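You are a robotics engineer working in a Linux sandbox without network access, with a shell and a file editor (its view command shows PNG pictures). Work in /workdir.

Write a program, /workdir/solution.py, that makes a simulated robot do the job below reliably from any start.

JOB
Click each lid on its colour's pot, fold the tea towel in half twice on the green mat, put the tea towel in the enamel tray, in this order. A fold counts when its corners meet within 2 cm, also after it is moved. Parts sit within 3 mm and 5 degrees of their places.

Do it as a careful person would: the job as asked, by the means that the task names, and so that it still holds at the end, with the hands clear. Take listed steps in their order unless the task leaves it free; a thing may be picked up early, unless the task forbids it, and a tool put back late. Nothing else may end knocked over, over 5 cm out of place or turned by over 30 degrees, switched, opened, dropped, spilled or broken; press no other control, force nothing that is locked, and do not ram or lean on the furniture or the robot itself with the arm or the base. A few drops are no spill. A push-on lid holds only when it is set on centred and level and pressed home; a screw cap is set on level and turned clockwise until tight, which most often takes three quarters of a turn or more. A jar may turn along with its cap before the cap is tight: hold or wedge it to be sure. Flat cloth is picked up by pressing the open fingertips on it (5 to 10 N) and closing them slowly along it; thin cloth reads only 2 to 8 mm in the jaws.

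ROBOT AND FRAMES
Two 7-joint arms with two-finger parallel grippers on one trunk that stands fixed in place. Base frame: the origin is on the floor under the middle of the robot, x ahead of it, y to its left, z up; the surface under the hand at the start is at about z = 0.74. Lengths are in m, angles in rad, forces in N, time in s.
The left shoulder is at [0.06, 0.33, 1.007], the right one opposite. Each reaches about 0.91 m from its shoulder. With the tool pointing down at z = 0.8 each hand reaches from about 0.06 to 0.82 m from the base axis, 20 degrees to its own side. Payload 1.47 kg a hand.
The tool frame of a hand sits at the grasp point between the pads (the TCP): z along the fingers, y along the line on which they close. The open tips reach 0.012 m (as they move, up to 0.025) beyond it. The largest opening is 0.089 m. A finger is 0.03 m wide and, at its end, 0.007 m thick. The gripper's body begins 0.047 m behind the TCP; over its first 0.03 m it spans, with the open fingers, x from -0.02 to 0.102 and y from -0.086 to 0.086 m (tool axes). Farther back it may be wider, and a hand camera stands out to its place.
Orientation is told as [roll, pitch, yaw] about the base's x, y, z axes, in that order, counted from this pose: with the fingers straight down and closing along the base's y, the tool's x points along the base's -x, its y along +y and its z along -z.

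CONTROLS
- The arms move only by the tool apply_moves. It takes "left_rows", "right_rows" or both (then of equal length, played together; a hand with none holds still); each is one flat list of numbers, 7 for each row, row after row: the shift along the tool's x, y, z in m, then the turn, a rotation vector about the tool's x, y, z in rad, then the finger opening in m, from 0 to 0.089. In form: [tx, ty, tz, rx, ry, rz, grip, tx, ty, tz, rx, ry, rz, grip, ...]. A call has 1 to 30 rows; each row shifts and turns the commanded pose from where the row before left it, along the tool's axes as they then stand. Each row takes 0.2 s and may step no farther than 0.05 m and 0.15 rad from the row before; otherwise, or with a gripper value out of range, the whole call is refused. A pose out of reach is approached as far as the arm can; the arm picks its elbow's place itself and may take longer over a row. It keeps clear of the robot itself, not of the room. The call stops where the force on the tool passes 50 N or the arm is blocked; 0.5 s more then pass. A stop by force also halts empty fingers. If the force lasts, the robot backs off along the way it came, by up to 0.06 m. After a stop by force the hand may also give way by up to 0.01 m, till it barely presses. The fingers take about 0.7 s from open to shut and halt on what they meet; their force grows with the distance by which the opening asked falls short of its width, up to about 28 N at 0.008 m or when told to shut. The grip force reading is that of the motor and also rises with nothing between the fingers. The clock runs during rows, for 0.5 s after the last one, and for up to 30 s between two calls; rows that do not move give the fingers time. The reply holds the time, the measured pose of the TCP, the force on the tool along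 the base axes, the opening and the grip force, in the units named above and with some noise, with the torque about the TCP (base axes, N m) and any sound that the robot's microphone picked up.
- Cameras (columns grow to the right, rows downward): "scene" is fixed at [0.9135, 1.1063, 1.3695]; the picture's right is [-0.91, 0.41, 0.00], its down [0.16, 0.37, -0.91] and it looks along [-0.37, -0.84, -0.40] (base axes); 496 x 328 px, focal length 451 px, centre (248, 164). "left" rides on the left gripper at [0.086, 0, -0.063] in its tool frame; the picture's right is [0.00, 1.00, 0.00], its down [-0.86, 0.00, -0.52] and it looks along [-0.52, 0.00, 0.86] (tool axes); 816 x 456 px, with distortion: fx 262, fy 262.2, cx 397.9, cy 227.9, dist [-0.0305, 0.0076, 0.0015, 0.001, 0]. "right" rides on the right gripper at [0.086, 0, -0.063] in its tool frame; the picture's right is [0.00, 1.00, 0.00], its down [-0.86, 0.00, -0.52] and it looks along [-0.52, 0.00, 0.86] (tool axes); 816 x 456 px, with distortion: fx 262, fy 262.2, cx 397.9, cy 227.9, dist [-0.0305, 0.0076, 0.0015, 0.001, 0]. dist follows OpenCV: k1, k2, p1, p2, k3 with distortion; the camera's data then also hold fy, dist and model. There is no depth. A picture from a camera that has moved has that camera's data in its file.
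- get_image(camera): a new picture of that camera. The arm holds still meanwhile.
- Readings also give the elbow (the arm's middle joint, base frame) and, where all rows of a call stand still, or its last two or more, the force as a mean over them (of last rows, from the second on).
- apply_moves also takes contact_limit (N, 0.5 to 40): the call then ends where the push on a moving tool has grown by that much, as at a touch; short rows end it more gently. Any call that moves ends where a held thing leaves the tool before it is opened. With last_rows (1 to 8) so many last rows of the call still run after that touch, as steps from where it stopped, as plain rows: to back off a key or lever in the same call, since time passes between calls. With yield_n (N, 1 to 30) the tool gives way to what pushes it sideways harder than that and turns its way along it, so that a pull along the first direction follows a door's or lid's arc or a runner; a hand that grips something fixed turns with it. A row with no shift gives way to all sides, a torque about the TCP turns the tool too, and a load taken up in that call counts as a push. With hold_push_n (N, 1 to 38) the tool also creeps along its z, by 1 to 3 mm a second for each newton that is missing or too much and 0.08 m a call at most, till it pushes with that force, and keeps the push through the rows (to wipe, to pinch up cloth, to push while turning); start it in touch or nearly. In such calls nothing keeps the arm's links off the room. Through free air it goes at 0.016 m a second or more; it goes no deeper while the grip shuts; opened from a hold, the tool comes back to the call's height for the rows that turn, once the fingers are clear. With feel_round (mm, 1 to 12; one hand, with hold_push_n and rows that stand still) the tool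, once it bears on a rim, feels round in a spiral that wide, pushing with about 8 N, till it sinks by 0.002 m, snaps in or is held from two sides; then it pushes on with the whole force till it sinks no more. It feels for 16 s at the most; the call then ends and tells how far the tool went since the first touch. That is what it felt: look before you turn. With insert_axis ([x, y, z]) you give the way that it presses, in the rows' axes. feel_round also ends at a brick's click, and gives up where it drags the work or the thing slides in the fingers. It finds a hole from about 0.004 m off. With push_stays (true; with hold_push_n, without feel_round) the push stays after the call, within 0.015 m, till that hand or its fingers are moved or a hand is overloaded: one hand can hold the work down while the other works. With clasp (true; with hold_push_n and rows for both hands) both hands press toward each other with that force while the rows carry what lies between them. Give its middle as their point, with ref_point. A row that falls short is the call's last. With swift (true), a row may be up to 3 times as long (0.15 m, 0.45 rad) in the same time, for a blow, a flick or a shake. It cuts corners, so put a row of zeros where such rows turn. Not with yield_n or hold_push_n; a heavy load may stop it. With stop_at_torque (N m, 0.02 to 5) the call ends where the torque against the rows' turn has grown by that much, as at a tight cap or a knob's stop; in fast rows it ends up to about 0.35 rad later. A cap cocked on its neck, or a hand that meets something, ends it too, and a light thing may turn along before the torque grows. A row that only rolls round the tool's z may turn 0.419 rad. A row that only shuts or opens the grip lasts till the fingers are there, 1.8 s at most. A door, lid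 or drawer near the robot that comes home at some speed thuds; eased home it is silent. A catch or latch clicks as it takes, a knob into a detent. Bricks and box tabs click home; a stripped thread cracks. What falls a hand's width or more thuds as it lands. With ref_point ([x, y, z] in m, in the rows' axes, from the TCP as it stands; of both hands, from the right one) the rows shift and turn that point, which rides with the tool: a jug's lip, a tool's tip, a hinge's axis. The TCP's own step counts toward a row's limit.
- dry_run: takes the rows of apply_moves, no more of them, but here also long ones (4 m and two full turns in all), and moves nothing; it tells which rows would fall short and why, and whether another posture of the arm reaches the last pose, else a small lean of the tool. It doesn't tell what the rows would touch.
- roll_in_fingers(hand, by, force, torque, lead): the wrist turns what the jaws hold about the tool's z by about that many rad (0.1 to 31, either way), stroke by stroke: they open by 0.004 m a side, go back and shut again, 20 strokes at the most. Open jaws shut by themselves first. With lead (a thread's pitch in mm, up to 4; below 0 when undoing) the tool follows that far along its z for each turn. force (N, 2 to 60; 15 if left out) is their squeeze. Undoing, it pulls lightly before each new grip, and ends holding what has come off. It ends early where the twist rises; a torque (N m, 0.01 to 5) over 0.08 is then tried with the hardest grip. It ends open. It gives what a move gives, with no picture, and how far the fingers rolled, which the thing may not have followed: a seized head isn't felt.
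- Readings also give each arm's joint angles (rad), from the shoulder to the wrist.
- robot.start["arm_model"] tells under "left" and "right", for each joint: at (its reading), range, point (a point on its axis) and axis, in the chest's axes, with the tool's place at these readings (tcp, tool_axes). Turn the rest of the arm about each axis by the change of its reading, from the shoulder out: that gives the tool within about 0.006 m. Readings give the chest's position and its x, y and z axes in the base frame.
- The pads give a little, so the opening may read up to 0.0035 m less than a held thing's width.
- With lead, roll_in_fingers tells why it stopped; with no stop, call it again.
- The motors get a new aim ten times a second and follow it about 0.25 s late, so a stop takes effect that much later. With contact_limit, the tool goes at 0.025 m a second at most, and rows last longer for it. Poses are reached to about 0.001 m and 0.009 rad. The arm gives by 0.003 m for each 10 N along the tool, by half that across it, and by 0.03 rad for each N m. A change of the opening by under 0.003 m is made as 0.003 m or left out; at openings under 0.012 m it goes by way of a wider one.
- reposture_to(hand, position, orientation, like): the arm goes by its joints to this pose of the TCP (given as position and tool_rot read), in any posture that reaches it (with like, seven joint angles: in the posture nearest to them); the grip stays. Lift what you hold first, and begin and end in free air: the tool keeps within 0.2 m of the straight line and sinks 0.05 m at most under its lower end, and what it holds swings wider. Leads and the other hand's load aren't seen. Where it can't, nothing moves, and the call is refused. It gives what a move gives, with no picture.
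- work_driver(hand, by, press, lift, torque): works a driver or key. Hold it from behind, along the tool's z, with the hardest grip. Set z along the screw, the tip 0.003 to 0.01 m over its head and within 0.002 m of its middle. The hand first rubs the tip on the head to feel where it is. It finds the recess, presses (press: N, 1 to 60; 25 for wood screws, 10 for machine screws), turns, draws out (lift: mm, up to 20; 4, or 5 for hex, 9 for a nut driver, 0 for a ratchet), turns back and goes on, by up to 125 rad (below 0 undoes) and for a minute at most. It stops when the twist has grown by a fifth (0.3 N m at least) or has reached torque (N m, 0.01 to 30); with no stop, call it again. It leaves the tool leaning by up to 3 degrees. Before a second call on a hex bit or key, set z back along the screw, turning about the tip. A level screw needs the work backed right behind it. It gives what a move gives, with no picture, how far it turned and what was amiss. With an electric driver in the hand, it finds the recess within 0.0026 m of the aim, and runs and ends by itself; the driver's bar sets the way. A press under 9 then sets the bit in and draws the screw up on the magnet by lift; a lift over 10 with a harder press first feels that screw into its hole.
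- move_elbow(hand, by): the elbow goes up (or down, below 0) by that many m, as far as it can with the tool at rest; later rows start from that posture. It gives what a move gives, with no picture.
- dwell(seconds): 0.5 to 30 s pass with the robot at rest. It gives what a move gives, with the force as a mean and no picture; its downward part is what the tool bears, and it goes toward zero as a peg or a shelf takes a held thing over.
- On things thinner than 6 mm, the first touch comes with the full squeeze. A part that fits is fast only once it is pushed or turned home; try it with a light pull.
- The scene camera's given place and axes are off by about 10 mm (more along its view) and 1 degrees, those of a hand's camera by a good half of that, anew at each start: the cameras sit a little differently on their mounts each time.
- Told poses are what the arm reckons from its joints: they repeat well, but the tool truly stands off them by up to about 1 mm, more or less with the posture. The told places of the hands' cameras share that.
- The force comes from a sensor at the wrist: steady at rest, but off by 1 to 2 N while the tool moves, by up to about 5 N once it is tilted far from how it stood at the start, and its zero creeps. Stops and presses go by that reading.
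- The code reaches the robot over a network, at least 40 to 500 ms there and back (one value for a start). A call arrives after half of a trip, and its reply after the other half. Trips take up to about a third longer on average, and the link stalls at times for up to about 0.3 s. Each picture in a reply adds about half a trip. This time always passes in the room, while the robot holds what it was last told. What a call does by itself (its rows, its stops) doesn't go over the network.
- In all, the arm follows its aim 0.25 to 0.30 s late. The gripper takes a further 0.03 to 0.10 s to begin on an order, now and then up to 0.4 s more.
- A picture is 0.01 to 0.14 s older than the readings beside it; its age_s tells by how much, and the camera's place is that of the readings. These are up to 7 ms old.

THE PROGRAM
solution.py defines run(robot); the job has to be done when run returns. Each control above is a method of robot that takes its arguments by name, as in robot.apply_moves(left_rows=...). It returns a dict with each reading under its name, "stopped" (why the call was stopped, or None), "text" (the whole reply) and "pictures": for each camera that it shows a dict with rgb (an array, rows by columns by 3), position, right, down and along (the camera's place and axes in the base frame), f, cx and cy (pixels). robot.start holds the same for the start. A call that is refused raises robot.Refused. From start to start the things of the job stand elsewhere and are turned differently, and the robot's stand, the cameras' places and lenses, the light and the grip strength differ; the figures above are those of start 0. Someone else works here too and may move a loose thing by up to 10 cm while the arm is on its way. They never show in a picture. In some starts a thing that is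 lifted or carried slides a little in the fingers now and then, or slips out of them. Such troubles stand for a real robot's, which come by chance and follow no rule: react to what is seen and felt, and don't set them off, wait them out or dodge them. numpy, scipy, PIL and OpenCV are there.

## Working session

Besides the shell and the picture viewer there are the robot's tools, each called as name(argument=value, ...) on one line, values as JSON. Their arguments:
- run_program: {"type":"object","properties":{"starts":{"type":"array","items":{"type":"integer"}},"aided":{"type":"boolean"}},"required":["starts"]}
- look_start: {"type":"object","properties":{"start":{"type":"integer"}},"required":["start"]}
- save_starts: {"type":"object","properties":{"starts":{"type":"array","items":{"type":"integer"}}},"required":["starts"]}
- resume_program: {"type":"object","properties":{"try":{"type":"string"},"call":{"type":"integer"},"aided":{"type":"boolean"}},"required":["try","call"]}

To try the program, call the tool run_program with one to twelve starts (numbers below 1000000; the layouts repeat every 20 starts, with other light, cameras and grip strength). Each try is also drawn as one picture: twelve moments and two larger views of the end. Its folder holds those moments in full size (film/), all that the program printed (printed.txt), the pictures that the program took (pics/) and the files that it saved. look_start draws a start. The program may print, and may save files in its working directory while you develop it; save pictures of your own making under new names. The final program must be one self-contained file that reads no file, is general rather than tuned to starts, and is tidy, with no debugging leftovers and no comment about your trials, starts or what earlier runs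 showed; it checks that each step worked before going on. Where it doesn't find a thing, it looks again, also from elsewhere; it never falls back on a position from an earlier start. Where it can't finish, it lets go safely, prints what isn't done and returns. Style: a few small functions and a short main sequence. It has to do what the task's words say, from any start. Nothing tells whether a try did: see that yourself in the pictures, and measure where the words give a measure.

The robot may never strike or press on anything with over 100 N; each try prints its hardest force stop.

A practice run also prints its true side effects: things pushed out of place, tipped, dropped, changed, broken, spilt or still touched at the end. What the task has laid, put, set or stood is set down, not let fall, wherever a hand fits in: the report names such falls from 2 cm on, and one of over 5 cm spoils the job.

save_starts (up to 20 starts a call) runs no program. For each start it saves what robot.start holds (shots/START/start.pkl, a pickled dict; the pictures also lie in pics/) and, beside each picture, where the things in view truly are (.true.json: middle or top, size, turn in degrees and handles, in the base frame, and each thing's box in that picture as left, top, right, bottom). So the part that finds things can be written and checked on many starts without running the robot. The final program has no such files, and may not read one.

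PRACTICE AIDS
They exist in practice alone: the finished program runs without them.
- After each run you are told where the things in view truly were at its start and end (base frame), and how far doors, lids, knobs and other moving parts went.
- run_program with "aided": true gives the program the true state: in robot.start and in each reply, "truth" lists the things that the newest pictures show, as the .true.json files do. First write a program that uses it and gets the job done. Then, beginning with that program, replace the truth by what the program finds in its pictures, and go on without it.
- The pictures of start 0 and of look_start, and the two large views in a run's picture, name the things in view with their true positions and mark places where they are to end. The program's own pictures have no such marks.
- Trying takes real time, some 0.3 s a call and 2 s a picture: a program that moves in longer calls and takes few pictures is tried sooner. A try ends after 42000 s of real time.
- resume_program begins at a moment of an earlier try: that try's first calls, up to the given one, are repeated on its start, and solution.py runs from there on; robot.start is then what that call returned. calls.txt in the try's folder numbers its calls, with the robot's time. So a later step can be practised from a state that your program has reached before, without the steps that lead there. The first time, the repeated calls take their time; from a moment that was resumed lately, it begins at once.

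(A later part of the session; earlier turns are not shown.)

```bash
cd /workdir; ls; ls runs | tail -8; wc -l src/*; cat src/0_head.py src/1_arms.py
```

```text
dev
pics
runs
shots
solution.py
src
start0
059_start114
059_start117
060_start17
061_start17
062_start17
063_start17
064_start17
065_start17
   42 src/0_head.py
  120 src/1_arms.py
  148 src/2_sight.py
  108 src/3_round_sight.py
  128 src/4_towel_sight.py
  173 src/5_lids.py
  259 src/6_towel.py
  978 total
"""Clicks the lids on their pots, folds the tea towel twice on the mat and lays it in the tray."""
from collections import namedtuple

import cv2
import numpy as np
from numpy.linalg import norm
from scipy.optimize import least_squares, linear_sum_assignment
from scipy.spatial.transform import Rotation as Rot

PI = np.pi
TABLE = 0.74
MAT_HALF = np.array([0.25, 0.32])
SIDE = {'left': 1, 'right': -1}
HANDS = tuple(SIDE)
OPEN = 0.089


class Unfinished(Exception):
    """A step that could not be done."""


def unit(v):
    v = np.asarray(v, float)
    return v / np.maximum(norm(v, axis=-1, keepdims=True), 1e-9)


def heading(v):
    return np.arctan2(v[1], v[0])


def towards(angle):
    return np.array([np.cos(angle), np.sin(angle)])


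def across(v):
    return np.array([-v[1], v[0]])


def bell(error, width):
    return np.exp(-(error / width) ** 2)


# ---------------------------------------------------------------- arms
# A pose is [x, y, z, yaw, lean x, lean y]; the lean swings the fingertips out from straight down.

def tool_axes(yaw, lean):
    turn = Rot.from_rotvec([lean[1], -lean[0], 0]) * Rot.from_rotvec([0, 0, yaw])
    return turn.as_matrix() @ np.diag([-1.0, 1.0, -1.0])


def from_shoulder(hand, xy):
    return np.asarray(xy[:2]) - [0.06, 0.33 * SIDE[hand]]


def needed_lean(hand, xy, z, way=None):
    """The least lean, outward or else along the line 'way', with which the hand reaches this point."""
    out = from_shoulder(hand, xy)
    way = unit(out) if way is None or abs(way @ unit(out)) < 0.4 else way * np.sign(way @ out)
    for lean in np.arange(0, 1.5, 0.02):
        axis = np.r_[way * np.sin(lean), -np.cos(lean)]
        wrist = np.r_[out, z - 1.007] - 0.247 * axis
        if np.hypot(norm(np.cross(wrist, axis)) - 0.076, wrist @ axis) < 0.635:
            break
    return way * lean


def at(hand, xy, z, yaw, lean=None):
    """The pose whose fingertips stand where those of an upright tool at (xy, z) would."""
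    lean = needed_lean(hand, xy, z) if lean is None else lean
    return np.r_[np.r_[xy[:2], z] - 0.024 * (tool_axes(yaw, lean)[:, 2] + [0, 0, 1]), yaw, lean]


def touching(hand, xy, z, yaw, onward=(0, 0)):
    """Like 'at', but with both fingertips level and their lowest edges on the spot, even farther onward."""
    lean = needed_lean(hand, xy + onward, z, towards(yaw))
    edge = 0.015 * lean / max(norm(lean), 0.1)
    return at(hand, xy + edge, z + 0.015 * np.sin(norm(lean)), yaw, lean)


def camera_over(xy, height, yaw, tip=0.35):
    """The pose that puts the hand's camera that high above a point of the table."""
    lean = -towards(yaw) * tip
    return np.r_[np.r_[xy, TABLE + height] - tool_axes(yaw, lean) @ [0.086, 0, -0.063], yaw, lean]


def yaw_closing_along(hand, angle, xy, later_turn=0.0):
    """The yaw that closes the jaws along this angle and leaves the wrist most room."""
    easiest = heading(from_shoulder(hand, xy)) / 2 + SIDE[hand] * PI - later_turn / 2
    return easiest + (angle - easiest) % PI - PI / 2


def row(a, b, grip):
    first, second = tool_axes(a[3], a[4:]), tool_axes(b[3], b[4:])
    return [*(first.T @ (b[:3] - a[:3])), *Rot.from_matrix(first.T @ second).as_rotvec(), grip]


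class Rig:
    """The robot, its latest readings and what is known of the cameras and the mat."""

    def __init__(self, robot):
        self.robot, self.last = robot, robot.start
        self.grip = {hand: OPEN for hand in HANDS}
        self.mount = {hand: np.zeros(6) for hand in HANDS}
        self.cast = {hand: np.zeros(2) for hand in HANDS}
        self.mat = None
        self.snaps = 0          # how many the microphone has picked up
        self.free_edge = -1     # the towel's edge that was laid down first: -1 near, 1 far

    def pose(self, hand):
        turn = Rot.from_euler('xyz', self.last[hand + '_tool_rot'])
        place, along = self.last[hand + '_position'], turn.apply([0, 0, -1])
        lean = unit(along[:2]) * np.arctan2(norm(along[:2]), -along[2])
        yaw = heading((Rot.from_rotvec([-lean[1], lean[0], 0]) * turn).apply([1, 0, 0]))
        wrist = heading(from_shoulder(hand, place)) + SIDE[hand] * (PI + self.last[hand + '_joint angles'][6])
        return np.r_[place, yaw + 2 * PI * np.round((wrist - yaw) / (2 * PI)), lean]

    def nudged(self, hand, x=0.0, y=0.0, z=0.0):
        """The pose that has the fingertips so far from where they are."""
        pose = self.pose(hand)
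        place = pose[:3] + 0.024 * (tool_axes(pose[3], pose[4:])[:, 2] + [0, 0, 1]) + [x, y, z]
        return at(hand, place, place[2], pose[3])

    def gap(self, hand):
        return self.last[hand + '_finger_gap']

    def holds(self, *hands):
        return all(self.grip[hand] == 0 and 0.001 < self.gap(hand) < 0.018 for hand in hands)

    def play(self, rows, **options):
        """Plays rows for one or both hands; tells whether all of them ran."""
        for k in range(0, max(map(len, rows.values())), 30):
            flat = {hand + '_rows': np.ravel(rows[hand][k:k + 30]).tolist() for hand in rows}
            self.last = self.robot.apply_moves(**flat, **options)
            self.snaps += 'snap' in self.last['text'].partition('heard:')[2]
            if self.last['stopped']:
                return False
        return True

    def go(self, ways, grip=None, step=0.048, swift=False, **options):
        """Moves hands through poses ({hand: [pose, ...]}), in step with each other."""
        turn = 0.138
        if swift:
            step, turn, options = 0.12, 0.38, dict(options, swift=True)
        if grip is not None:
            self.grip.update(dict.fromkeys(ways, grip))
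        paths = {hand: [self.pose(hand)] for hand in ways}
        for aims in zip(*ways.values()):
            legs = [aim - paths[hand][-1] for hand, aim in zip(ways, aims)]
            count = int(max(max(norm(leg[:3]) / step, norm(leg[3:]) / turn) for leg in legs)) + 1
            for hand, aim in zip(ways, aims):
                paths[hand] += list(np.linspace(paths[hand][-1], aim, count + 1)[1:])
        rows = {hand: [row(a, b, self.grip[hand]) for a, b in zip(path, path[1:])] for hand, path in paths.items()}
        return self.play(rows, **options)

    def fingers(self, hands, gaps):
        self.grip.update(dict.fromkeys(hands, gaps[-1]))
        return self.play({hand: [[0] * 6 + [gap] for gap in gaps] for hand in hands})

    def view(self, hand):
        return View(self.robot.get_image(camera=hand)['pictures'][hand], self.mount[hand], self.cast[hand])
```

```bash
cd /workdir; cat src/2_sight.py src/3_round_sight.py src/4_towel_sight.py
```

```text
# ---------------------------------------------------------------- cameras

MAT_TINT = np.array([-0.44, -0.17])     # log(red / green), log(blue / green) under white light
CELL = 0.002                            # the grain of plans drawn from pictures


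class View:
    """A hand camera's picture and geometry; mount (shift, turn) and cast are the camera's errors."""

    def __init__(self, picture, mount, cast):
        self.rgb = picture['rgb']
        self.lens = np.array([[picture['f'], 0, picture['cx']], [0, picture['fy'], picture['cy']], [0, 0, 1.0]])
        self.dist = np.array(picture['dist'], float)
        self.told_axes = Rot.from_matrix(np.array([picture[k] for k in ('right', 'down', 'along')]).T).as_matrix()
        self.told_place = np.array(picture['position'], float)
        self.correct(mount)
        smooth = cv2.GaussianBlur(self.rgb.astype(np.float32), (0, 0), 0.8)
        self.light = smooth[..., 1]
        self.tint = np.log((smooth[..., ::2] + 4) / (smooth[..., 1:2] + 4)) - cast
        red, blue = np.moveaxis(self.tint + cast, -1, 0)
        self.mat = biggest(closed((red < -0.2) & (blue < 0.15) & (blue - red > 0.12) & (self.light > 25), 1))
        self.mat_tints = (self.tint + cast)[self.mat]

    def correct(self, mount):
        self.place = self.told_place + self.told_axes @ mount[:3]
        self.axes = self.told_axes @ Rot.from_rotvec(mount[3:]).as_matrix()

    def pixel(self, points):
        local = (np.asarray(points, float) - self.place) @ self.axes
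        x, y = np.moveaxis(np.clip(local[..., :2] / np.maximum(local[..., 2:], 1e-6), -2.2, 2.2), -1, 0)
        k1, k2, p1, p2, k3 = self.dist
        r2 = x * x + y * y
        radial = 1 + r2 * (k1 + r2 * (k2 + r2 * k3))
        u = x * radial + 2 * p1 * x * y + p2 * (r2 + 2 * x * x)
        v = y * radial + p1 * (r2 + 2 * y * y) + 2 * p2 * x * y
        return np.stack([u, v], -1) * np.diag(self.lens)[:2] + self.lens[:2, 2]

    def rays(self, pixels):
        flat = cv2.undistortPoints(np.asarray(pixels, float).reshape(-1, 1, 2), self.lens, self.dist)[:, 0]
        return np.c_[flat, np.ones(len(flat))]

    def ground(self, rays, z):
        way = rays @ self.axes.T
        return self.place[:2] + way[:, :2] * (z - self.place[2]) / np.minimum(way[:, 2:], -1e-3)

    def read(self, image, xy, z):
        """The values of an image (of this picture's shape) at points of a level plane."""
        pixels = self.pixel(np.concatenate([xy, np.full_like(xy[..., :1], z)], -1))
        return sample(image, pixels)


def sample(image, pixels):
    spots = np.asarray(pixels, np.float32).reshape(len(pixels), -1, 2)
    values = cv2.remap(image.astype(np.float32), spots, None, cv2.INTER_LINEAR)
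    return values.reshape(pixels.shape[:-1] + image.shape[2:])


def grid(low, high, cell):
    return np.stack(np.meshgrid(*[np.arange(a, b, cell) for a, b in zip(low, high)], indexing='ij'), -1)


def morphed(mask, how, radius):
    ball = cv2.getStructuringElement(cv2.MORPH_ELLIPSE, (2 * radius + 1,) * 2)
    return cv2.morphologyEx(mask.astype(np.uint8), how, ball) > 0


def closed(mask, radius):
    return morphed(mask, cv2.MORPH_CLOSE, radius)


def opened(mask, radius):
    return morphed(mask, cv2.MORPH_OPEN, radius)


def biggest(mask):
    count, labels, stats, _ = cv2.connectedComponentsWithStats(mask.astype(np.uint8), connectivity=4)
    return labels == 1 + np.argmax(stats[1:, 4]) if count > 1 else mask


def border(mask):
    """The (column, row) points round a mask's one patch."""
    found = cv2.findContours(mask.astype(np.uint8), cv2.RETR_EXTERNAL, cv2.CHAIN_APPROX_NONE)[0]
    return max(found, key=len)[:, 0].astype(float) if found else np.zeros((0, 2))


def area(outline):
    return cv2.contourArea(outline.astype(np.float32))


def long_axis(outline):
    """The direction (leftward) of the longer side of the least rectangle round an outline."""
    _, (a, b), turn = cv2.minAreaRect(outline.astype(np.float32))
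    along = towards(np.radians(turn) + (PI / 2 if b > a else 0))
    return along * np.sign(along[1] or 1)


def softened(misfit):
    """Residuals for a least-squares fit that outliers hardly pull."""
    return np.sign(misfit) * np.sqrt(np.log1p(misfit ** 2))


def mat_edge(view):
    """Rays to the points where the mat meets wood."""
    points = border(view.mat)
    if len(points) < 50:
        return np.zeros((0, 3))
    normal = unit(np.roll(points, -4, 0) - np.roll(points, 4, 0))[:, ::-1] * [-1, 1]
    steps = np.arange(-4, 5.01, 0.5)
    colours = sample(view.rgb, points[:, None] + steps[:, None] * normal[:, None])
    redness = colours[..., 0] - colours[..., 1]
    inner, outer = redness[:, :3].mean(1), redness[:, -3:].mean(1)
    share = np.clip((redness - inner[:, None]) / np.maximum(outer - inner, 1)[:, None], 0, 1)
    edge = points + (steps[-1] + 0.25 - 0.5 * share.sum(1))[:, None] * normal
    red, green, blue = (colours[:, -3:].mean(1) + 4).T
    half = np.array(view.mat.shape[::-1]) / 2
    good = (red > 1.12 * green) & (green > 1.15 * blue) & (outer - inner > 25) & (abs(points - half) < half - 7).all(1)
    return view.rays(edge[good][::2]) if good.any() else np.zeros((0, 3))


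def calibrate(rig, views):
    """Fits the mat's place and the cameras' errors to the mat as seen in [(hand, view), ...]."""
    edges = [mat_edge(view) for _, view in views]
    cells = grid((0, -1), (1.3, 0.7), 0.004)
    green = biggest(opened(np.max([view.read(view.mat, cells, TABLE) > 0.5 for _, view in views], 0), 3))
    if green.sum() < 5000:
        raise Unfinished('the green mat is not in sight')
    middle, _, turn = cv2.minAreaRect(cells[green].astype(np.float32))
    x = np.r_[np.zeros(12), middle, (np.radians(turn) + PI / 4) % (PI / 2) - PI / 4, 0, 0]
    spread = np.tile([0.005] * 3 + [0.01] * 3, 2)

    def cost(x, scale):
        misfit = []
        for (hand, view), rays in zip(views, edges):
            k = HANDS.index(hand)
            view.correct(x[6 * k:6 * k + 6])
            points = view.ground(rays, TABLE)
            off = (abs((points - x[12:14]) @ np.c_[towards(x[14]), across(towards(x[14]))]) - MAT_HALF).max(1)
            distance = np.hypot(norm(points - view.place[:2], axis=1), view.place[2] - TABLE)
            misfit.append(off * 0.4 / distance - x[15 + k])
        return np.r_[0.5 * softened(np.concatenate(misfit) / scale), x[:12] / spread, x[15:] / 0.0003]

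    for scale in (0.01, 0.003, 0.001, 0.0005):
        x = least_squares(cost, x, x_scale=0.003, max_nfev=15, args=(scale,)).x
    rig.mount, rig.mat = {'left': x[:6], 'right': x[6:12]}, x[12:14]
    for hand in HANDS:
        rig.cast[hand] = np.median(np.concatenate([view.mat_tints for own, view in views if own == hand]), 0) - MAT_TINT


# ---------------------------------------------------------------- seeing the lids, the pots and the tray

TINTS = {'wood': (0.21, -0.31), 'mat': MAT_TINT, 'plain': (0, 0),
         'pink': (0.35, 0.2), 'green': (-0.5, -0.47), 'red': (0.8, -0.03)}
COLOURS = 'red', 'green', 'pink', 'white', 'black'
Round = namedtuple('Round', 'radius height z')      # z: the usual height of its middle
LID, POT = Round(0.021, 0.016, 0.757), Round(0.0175, 0.026, 0.776)
PITCH = 0.056                                       # from pot to pot in the rack
TRAY_HALF, TRAY_FLOOR, TRAY_RIM = np.array([0.15, 0.1175]), 0.753, 0.774
RING = towards(np.arange(96) * PI / 48).T


def colour_masks(view):
    """For each of TINTS and COLOURS, the pixels that show it."""
    nearest = np.argmin([norm(view.tint - tint, axis=-1) for tint in TINTS.values()], 0)
    nearest[(view.light < 35) & (norm(view.tint, axis=-1) < 0.3)] = list(TINTS).index('plain')
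    masks = {name: nearest == k for k, name in enumerate(TINTS)}
    return dict(masks, white=masks['plain'] & (view.light > 85), black=masks['plain'] & (view.light < 135))


def rims(pose, shape):
    """Points round both rims of a cylinder; its pose is [x, y, z, turn about x, turn about y]."""
    points = np.c_[np.r_[RING, RING] * shape.radius, np.repeat([0.5, -0.5], len(RING)) * shape.height]
    return Rot.from_rotvec([*pose[3:], 0]).apply(points) + pose[:3]


def outline_reach(view, own, behind, points, span):
    """Directions in the picture, and how far along each the thing near these points reaches."""
    ways, pixels = RING[::2], view.pixel(points)
    edge = pixels[np.argmax(pixels @ ways.T, 0)]
    steps = np.arange(-span - 2.5, span + 2.6, 0.5)
    lines = edge[:, None] + steps[:, None] * ways[:, None]
    colours = sample(view.rgb, lines)
    change = norm(colours[:, 6:-4] - colours[:, 4:-6], axis=2)
    rating = change * sample(own, lines)[:, :-10] * sample(behind, lines)[:, 10:]
    best = rating.argmax(1)[:, None]
    weight = np.maximum(change - np.take_along_axis(change, best, 1) / 2, 0) * (abs(np.arange(change.shape[1]) - best) <= 3)
    reach = (edge * ways).sum(1) + weight @ steps[5:-5] / np.maximum(weight.sum(1), 1e-6)
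    return ways[rating.max(1) > 5], reach[rating.max(1) > 5]


def fit_round(view, colour, shape, guess, spread):
    """The pose of a lid or pot near a guess, and the share of its outline that bears it out."""
    masks = colour_masks(view)
    own, behind = masks[colour], ~masks[colour] & ~masks['black']
    scaled = np.zeros(5)
    for span, scale in ((0.01, 2), (0.005, 1), (0.002, 0.5)):
        span = np.ceil(span * view.lens[0, 0] / norm(view.place - guess[:3]))
        ways, reach = outline_reach(view, own, behind, rims(guess + scaled * spread, shape), span)

        def misfit(x):
            return (view.pixel(rims(guess + x * spread, shape)) @ ways.T).max(0) - reach

        scaled = least_squares(lambda x: np.r_[softened(misfit(x) / scale), x], scaled, max_nfev=20).x
    return guess + scaled * spread, np.sum(abs(misfit(scaled)) < 1) / 48


def spot_scores(plans, shape):
    """For each colour and cell, how well a round thing of this shape explains the plans of all views."""
    radius = norm(grid((-0.036, -0.036), (0.037, 0.037), CELL), axis=-1)
    inside, around = radius < shape.radius - 0.003, abs(radius - shape.radius - 0.01) < 0.004
    kernel = inside / inside.sum() - 1.3 * around / around.sum()
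    return {colour: np.min([cv2.filter2D(plan[colour], -1, kernel) for plan in plans], 0) for colour in COLOURS}


def find_set(views, middle):
    """Where the pots and the loose lids are around this point, each as {colour: xy}."""
    cells = grid(middle - [0.2, 0.36], middle + [0.25, 0.36], CELL)
    masks = [colour_masks(view) for view in views]
    pots, lids = [spot_scores([{colour: view.read(mask[colour], cells, shape.z) for colour in COLOURS}
                               for view, mask in zip(views, masks)], shape) for shape in (POT, LID)]
    any_pot = np.max(list(pots.values()), 0).clip(0)

    def rack(angle):
        slots = np.round(np.outer(np.arange(-2, 3), towards(angle)) * PITCH / CELL).astype(int)
        total = sum(np.roll(any_pot, -slot, (0, 1)) for slot in slots)
        return total.max(), (slots + np.unravel_index(total.argmax(), total.shape)) % total.shape

    score, slots = max(map(rack, np.arange(0, PI, 0.015)), key=lambda found: found[0])
    if score < 2:
        return {}, {}
    slots = tuple(slots.T)
    order = linear_sum_assignment([-pots[colour][slots] for colour in COLOURS])[1]
    loose = norm(cells[:, :, None] - cells[slots], axis=-1).min(-1) > 0.03
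    lids = {colour: (score * loose).ravel() for colour, score in lids.items()}
    return (dict(zip(COLOURS, cells[slots][order])),
            {colour: cells.reshape(-1, 2)[score.argmax()] for colour, score in lids.items() if score.max() > 0.35})


def fit_rectangle(outline, half, guess):
    """[x, y, heading of its first axis] of the rectangle of this half size that an outline follows best."""
    def misfit(x):
        local = (outline - x[:2]) @ np.c_[towards(x[2]), across(towards(x[2]))]
        return softened((abs(local) - half).max(1) / 0.002)

    return least_squares(misfit, guess, x_scale=0.003).x


def find_tray(view):
    """The middle of the tray and the direction of its length (leftward), or None."""
    cells = grid(view.place[:2] - 0.35, view.place[:2] + 0.35, CELL)
    white = opened(closed(view.read(colour_masks(view)['white'], cells, TRAY_RIM) > 0.5, 2), 8)
    for patch in cv2.findContours(white.astype(np.uint8), cv2.RETR_EXTERNAL, cv2.CHAIN_APPROX_NONE)[0]:
        outline = cells[patch[:, 0, 1], patch[:, 0, 0]]
        if abs(area(outline) / (4 * TRAY_HALF.prod()) - 1) < 0.15:
            x = fit_rectangle(outline, TRAY_HALF, np.r_[outline.mean(0), heading(long_axis(outline))])
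            return x[:2], towards(x[2])
    return None
# ---------------------------------------------------------------- seeing the towel

LONG, SHORT = 0.433, 0.313      # the towel's edges
STRIPES = 0.038                 # how far its pairs of stripes run from the short edges
Tip = namedtuple('Tip', 'index place inward sharp clean long_edge')


def towel_outline(view, middle, half, z, mat):
    """The towel's outline within a box, anticlockwise and evenly spaced; empty if it isn't there."""
    cells = grid(middle - half, middle + half, CELL)
    red, blue = view.tint[..., 0], view.tint[..., 1]
    yellow = opened((blue < -0.22) & (red > -0.12) & (red < -0.41 * blue) & (view.light > 20), 1)
    yellow = view.read(yellow, cells, z) > 0.5
    not_mat = view.read((red > -0.15) & (view.light > 12), cells, z) > 0.5
    on_mat = (abs(cells - mat) < MAT_HALF - 0.008).all(-1) & (cells[..., 1] < mat[1] + 0.28)
    body = biggest(closed(yellow, 6))
    nearby = morphed(body, cv2.MORPH_DILATE, 20)
    mask = biggest(opened(closed(not_mat & np.where(on_mat, nearby, body) | body & yellow, 1), 1))
    if mask.sum() * CELL ** 2 < 0.005:
        return np.zeros((0, 2))
    points = cells[0, 0] + border(mask)[:, ::-1] * CELL
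    points = (points + np.roll(points, 1, 0) + np.roll(points, -1, 0)) / 3
    run = np.cumsum(norm(points - np.roll(points, 1, 0), axis=1))
    points = np.stack([np.interp(np.arange(0, run[-1], CELL), run, p, period=run[-1]) for p in points.T], 1)
    return points if cv2.contourArea(points.astype(np.float32), True) > 0 else points[::-1]


def fit_line(points):
    """Middle, direction (first to last) and scatter of points along a line."""
    middle = points.mean(0)
    _, sizes, axes = np.linalg.svd(points - middle, full_matrices=False)
    return middle, axes[0] * np.sign(axes[0] @ (points[-1] - points[0])), sizes[1] / np.sqrt(len(points))


def striped(view, corner, short_edge, long_edge):
    """0 to 1: how clearly the stripes run beside this edge of a corner."""
    spots = grid((0.006, -0.03), (0.04, 0.031), CELL) + [0, STRIPES]
    redness = np.median(view.read(view.tint[..., 0], corner + spots @ [short_edge, long_edge], TABLE + 0.004), 0)
    return np.clip((redness[10:21].mean() - max(redness[:7].mean(), redness[-6:].mean())) / 0.08, 0, 1)


def tips(outline, view):
    """The points that jut out; 'clean' rates each as a true corner that lies flat."""
    def opening(span):
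        ahead, behind = unit(np.roll(outline, -span, 0) - outline), unit(np.roll(outline, span, 0) - outline)
        return (heading(behind.T) - heading(ahead.T)) % (2 * PI), unit(ahead + behind)

    jut, inward = 0.7 * opening(10)[0] + 0.3 * opening(25)[0], opening(15)[1]
    found = []
    for i in np.flatnonzero((jut < 2.55) & (jut == np.min([np.roll(jut, k) for k in range(-14, 15)], 0))):
        (p, a, scatter_a), (q, b, scatter_b) = [
            fit_line(np.take(outline, i + way * np.arange(4, 22), 0, mode='wrap')) for way in (1, -1)]
        square, long_edge, corner = bell(a @ b, 0.35), a, outline[i]
        if square > 0.1:
            corner = p + a * np.linalg.solve(np.c_[a, -b], q - p)[0]
            square *= bell(max(scatter_a, scatter_b), 0.0025) * bell(norm(corner - outline[i]), 0.015)
            marks = striped(view, corner, a, b), striped(view, corner, b, a)
            square, long_edge = square * abs(marks[0] - marks[1]), b if marks[0] > marks[1] else a
        found.append(Tip(i, outline[i], inward[i], np.clip(2.55 - jut[i], 0, 1), square, long_edge))
    return found


def lies_beyond(outline, pair):
    """Whether the towel lies on the far side of the line between two tips."""
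    return (outline.mean(0) - pair['left'].place) @ across(pair['right'].place - pair['left'].place) > 0


def best_pair(outline, found):
    """The tips for the two hands: the ends of a long edge if possible, else far-flung ones."""
    def rating(pair):
        left, right = pair['left'], pair['right']
        span, way = norm(right.place - left.place), unit(right.place - left.place)
        overreach = sum(max(norm(from_shoulder(hand, pinch_point(pair[hand]))) - 0.71, 0) for hand in HANDS)
        if span < 0.33 or overreach > 0.04 or way[1] > -0.3:
            return 0
        between = np.roll(outline, -left.index, 0)[:(right.index - left.index) % len(outline)]
        straight = bell(np.percentile(abs((between - left.place) @ across(way)), 80), 0.02)
        pointing = left.clean * bell(norm(left.long_edge - way), 0.3) + right.clean * bell(norm(right.long_edge + way), 0.3)
        edge = (3 if lies_beyond(outline, pair) else 1.5) * pointing + 2 * straight
        return edge * bell(span - 0.42, 0.09) + 0.2 * (left.sharp + right.sharp) + 8 * (min(span, 0.5) - 0.38) - 20 * overreach

    pair = max(({'left': left, 'right': right} for left in found for right in found), key=rating, default=None)
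    return pair if pair and rating(pair) > 0.3 else None


def pinch_point(tip, inset=0.024):
    return tip.place + inset * tip.inward


Sheet = namedtuple('Sheet', 'middle along length widths near far')


def as_sheet(outline):
    """The outline taken as a rectangle: 'along' is its long axis (leftward), and 'widths' and 'near'
    give its width and its near edge's points at even steps from the right end to the left."""
    along = long_axis(outline)
    away = -across(along)
    s, t = outline @ along, outline @ away
    ends = np.percentile(s, [4, 96])
    stations = np.linspace(ends[0] + 0.025, ends[1] - 0.025, 21)
    near, far = np.array([[f(t[abs(s - k) < 0.003]) for k in stations] for f in (np.min, np.max)])
    middle = ends.mean() * along + np.median(near + far) / 2 * away
    edges = [np.outer(stations, along) + np.outer(edge, away) for edge in (near, far)]
    return Sheet(middle, along, ends[1] - ends[0], far - near, *edges)


def exit_point(outline, start, way):
    """Where the line from start along way leaves the outline."""
    close = abs((outline - start) @ across(way)) < 0.012
    reach = (outline[close] - start) @ way
    return start + way * np.median(reach[reach > reach.max() - 0.01])


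def sheet_corners(outline):
    """The corners of a spread towel as {(hand, edge): (tip, inward, shortfall)}; edge is -1 near, 1 far.
    The shortfall is how far the tip stays inside the rectangle that the towel's edges mark."""
    sheet = as_sheet(outline)
    x = fit_rectangle(outline, [LONG / 2, SHORT / 2], np.r_[sheet.middle, heading(sheet.along)])
    found = {}
    for hand in HANDS:
        for edge in (-1, 1):
            sideways, forward = SIDE[hand] * towards(x[2]), -edge * across(towards(x[2]))
            outward = unit(sideways + forward)
            beyond = (outline - x[:2] - sideways * LONG / 2 - forward * SHORT / 2) @ outward
            found[hand, edge] = outline[beyond > beyond.max() - 0.002].mean(0), -outward, -beyond.max()
    return found
```

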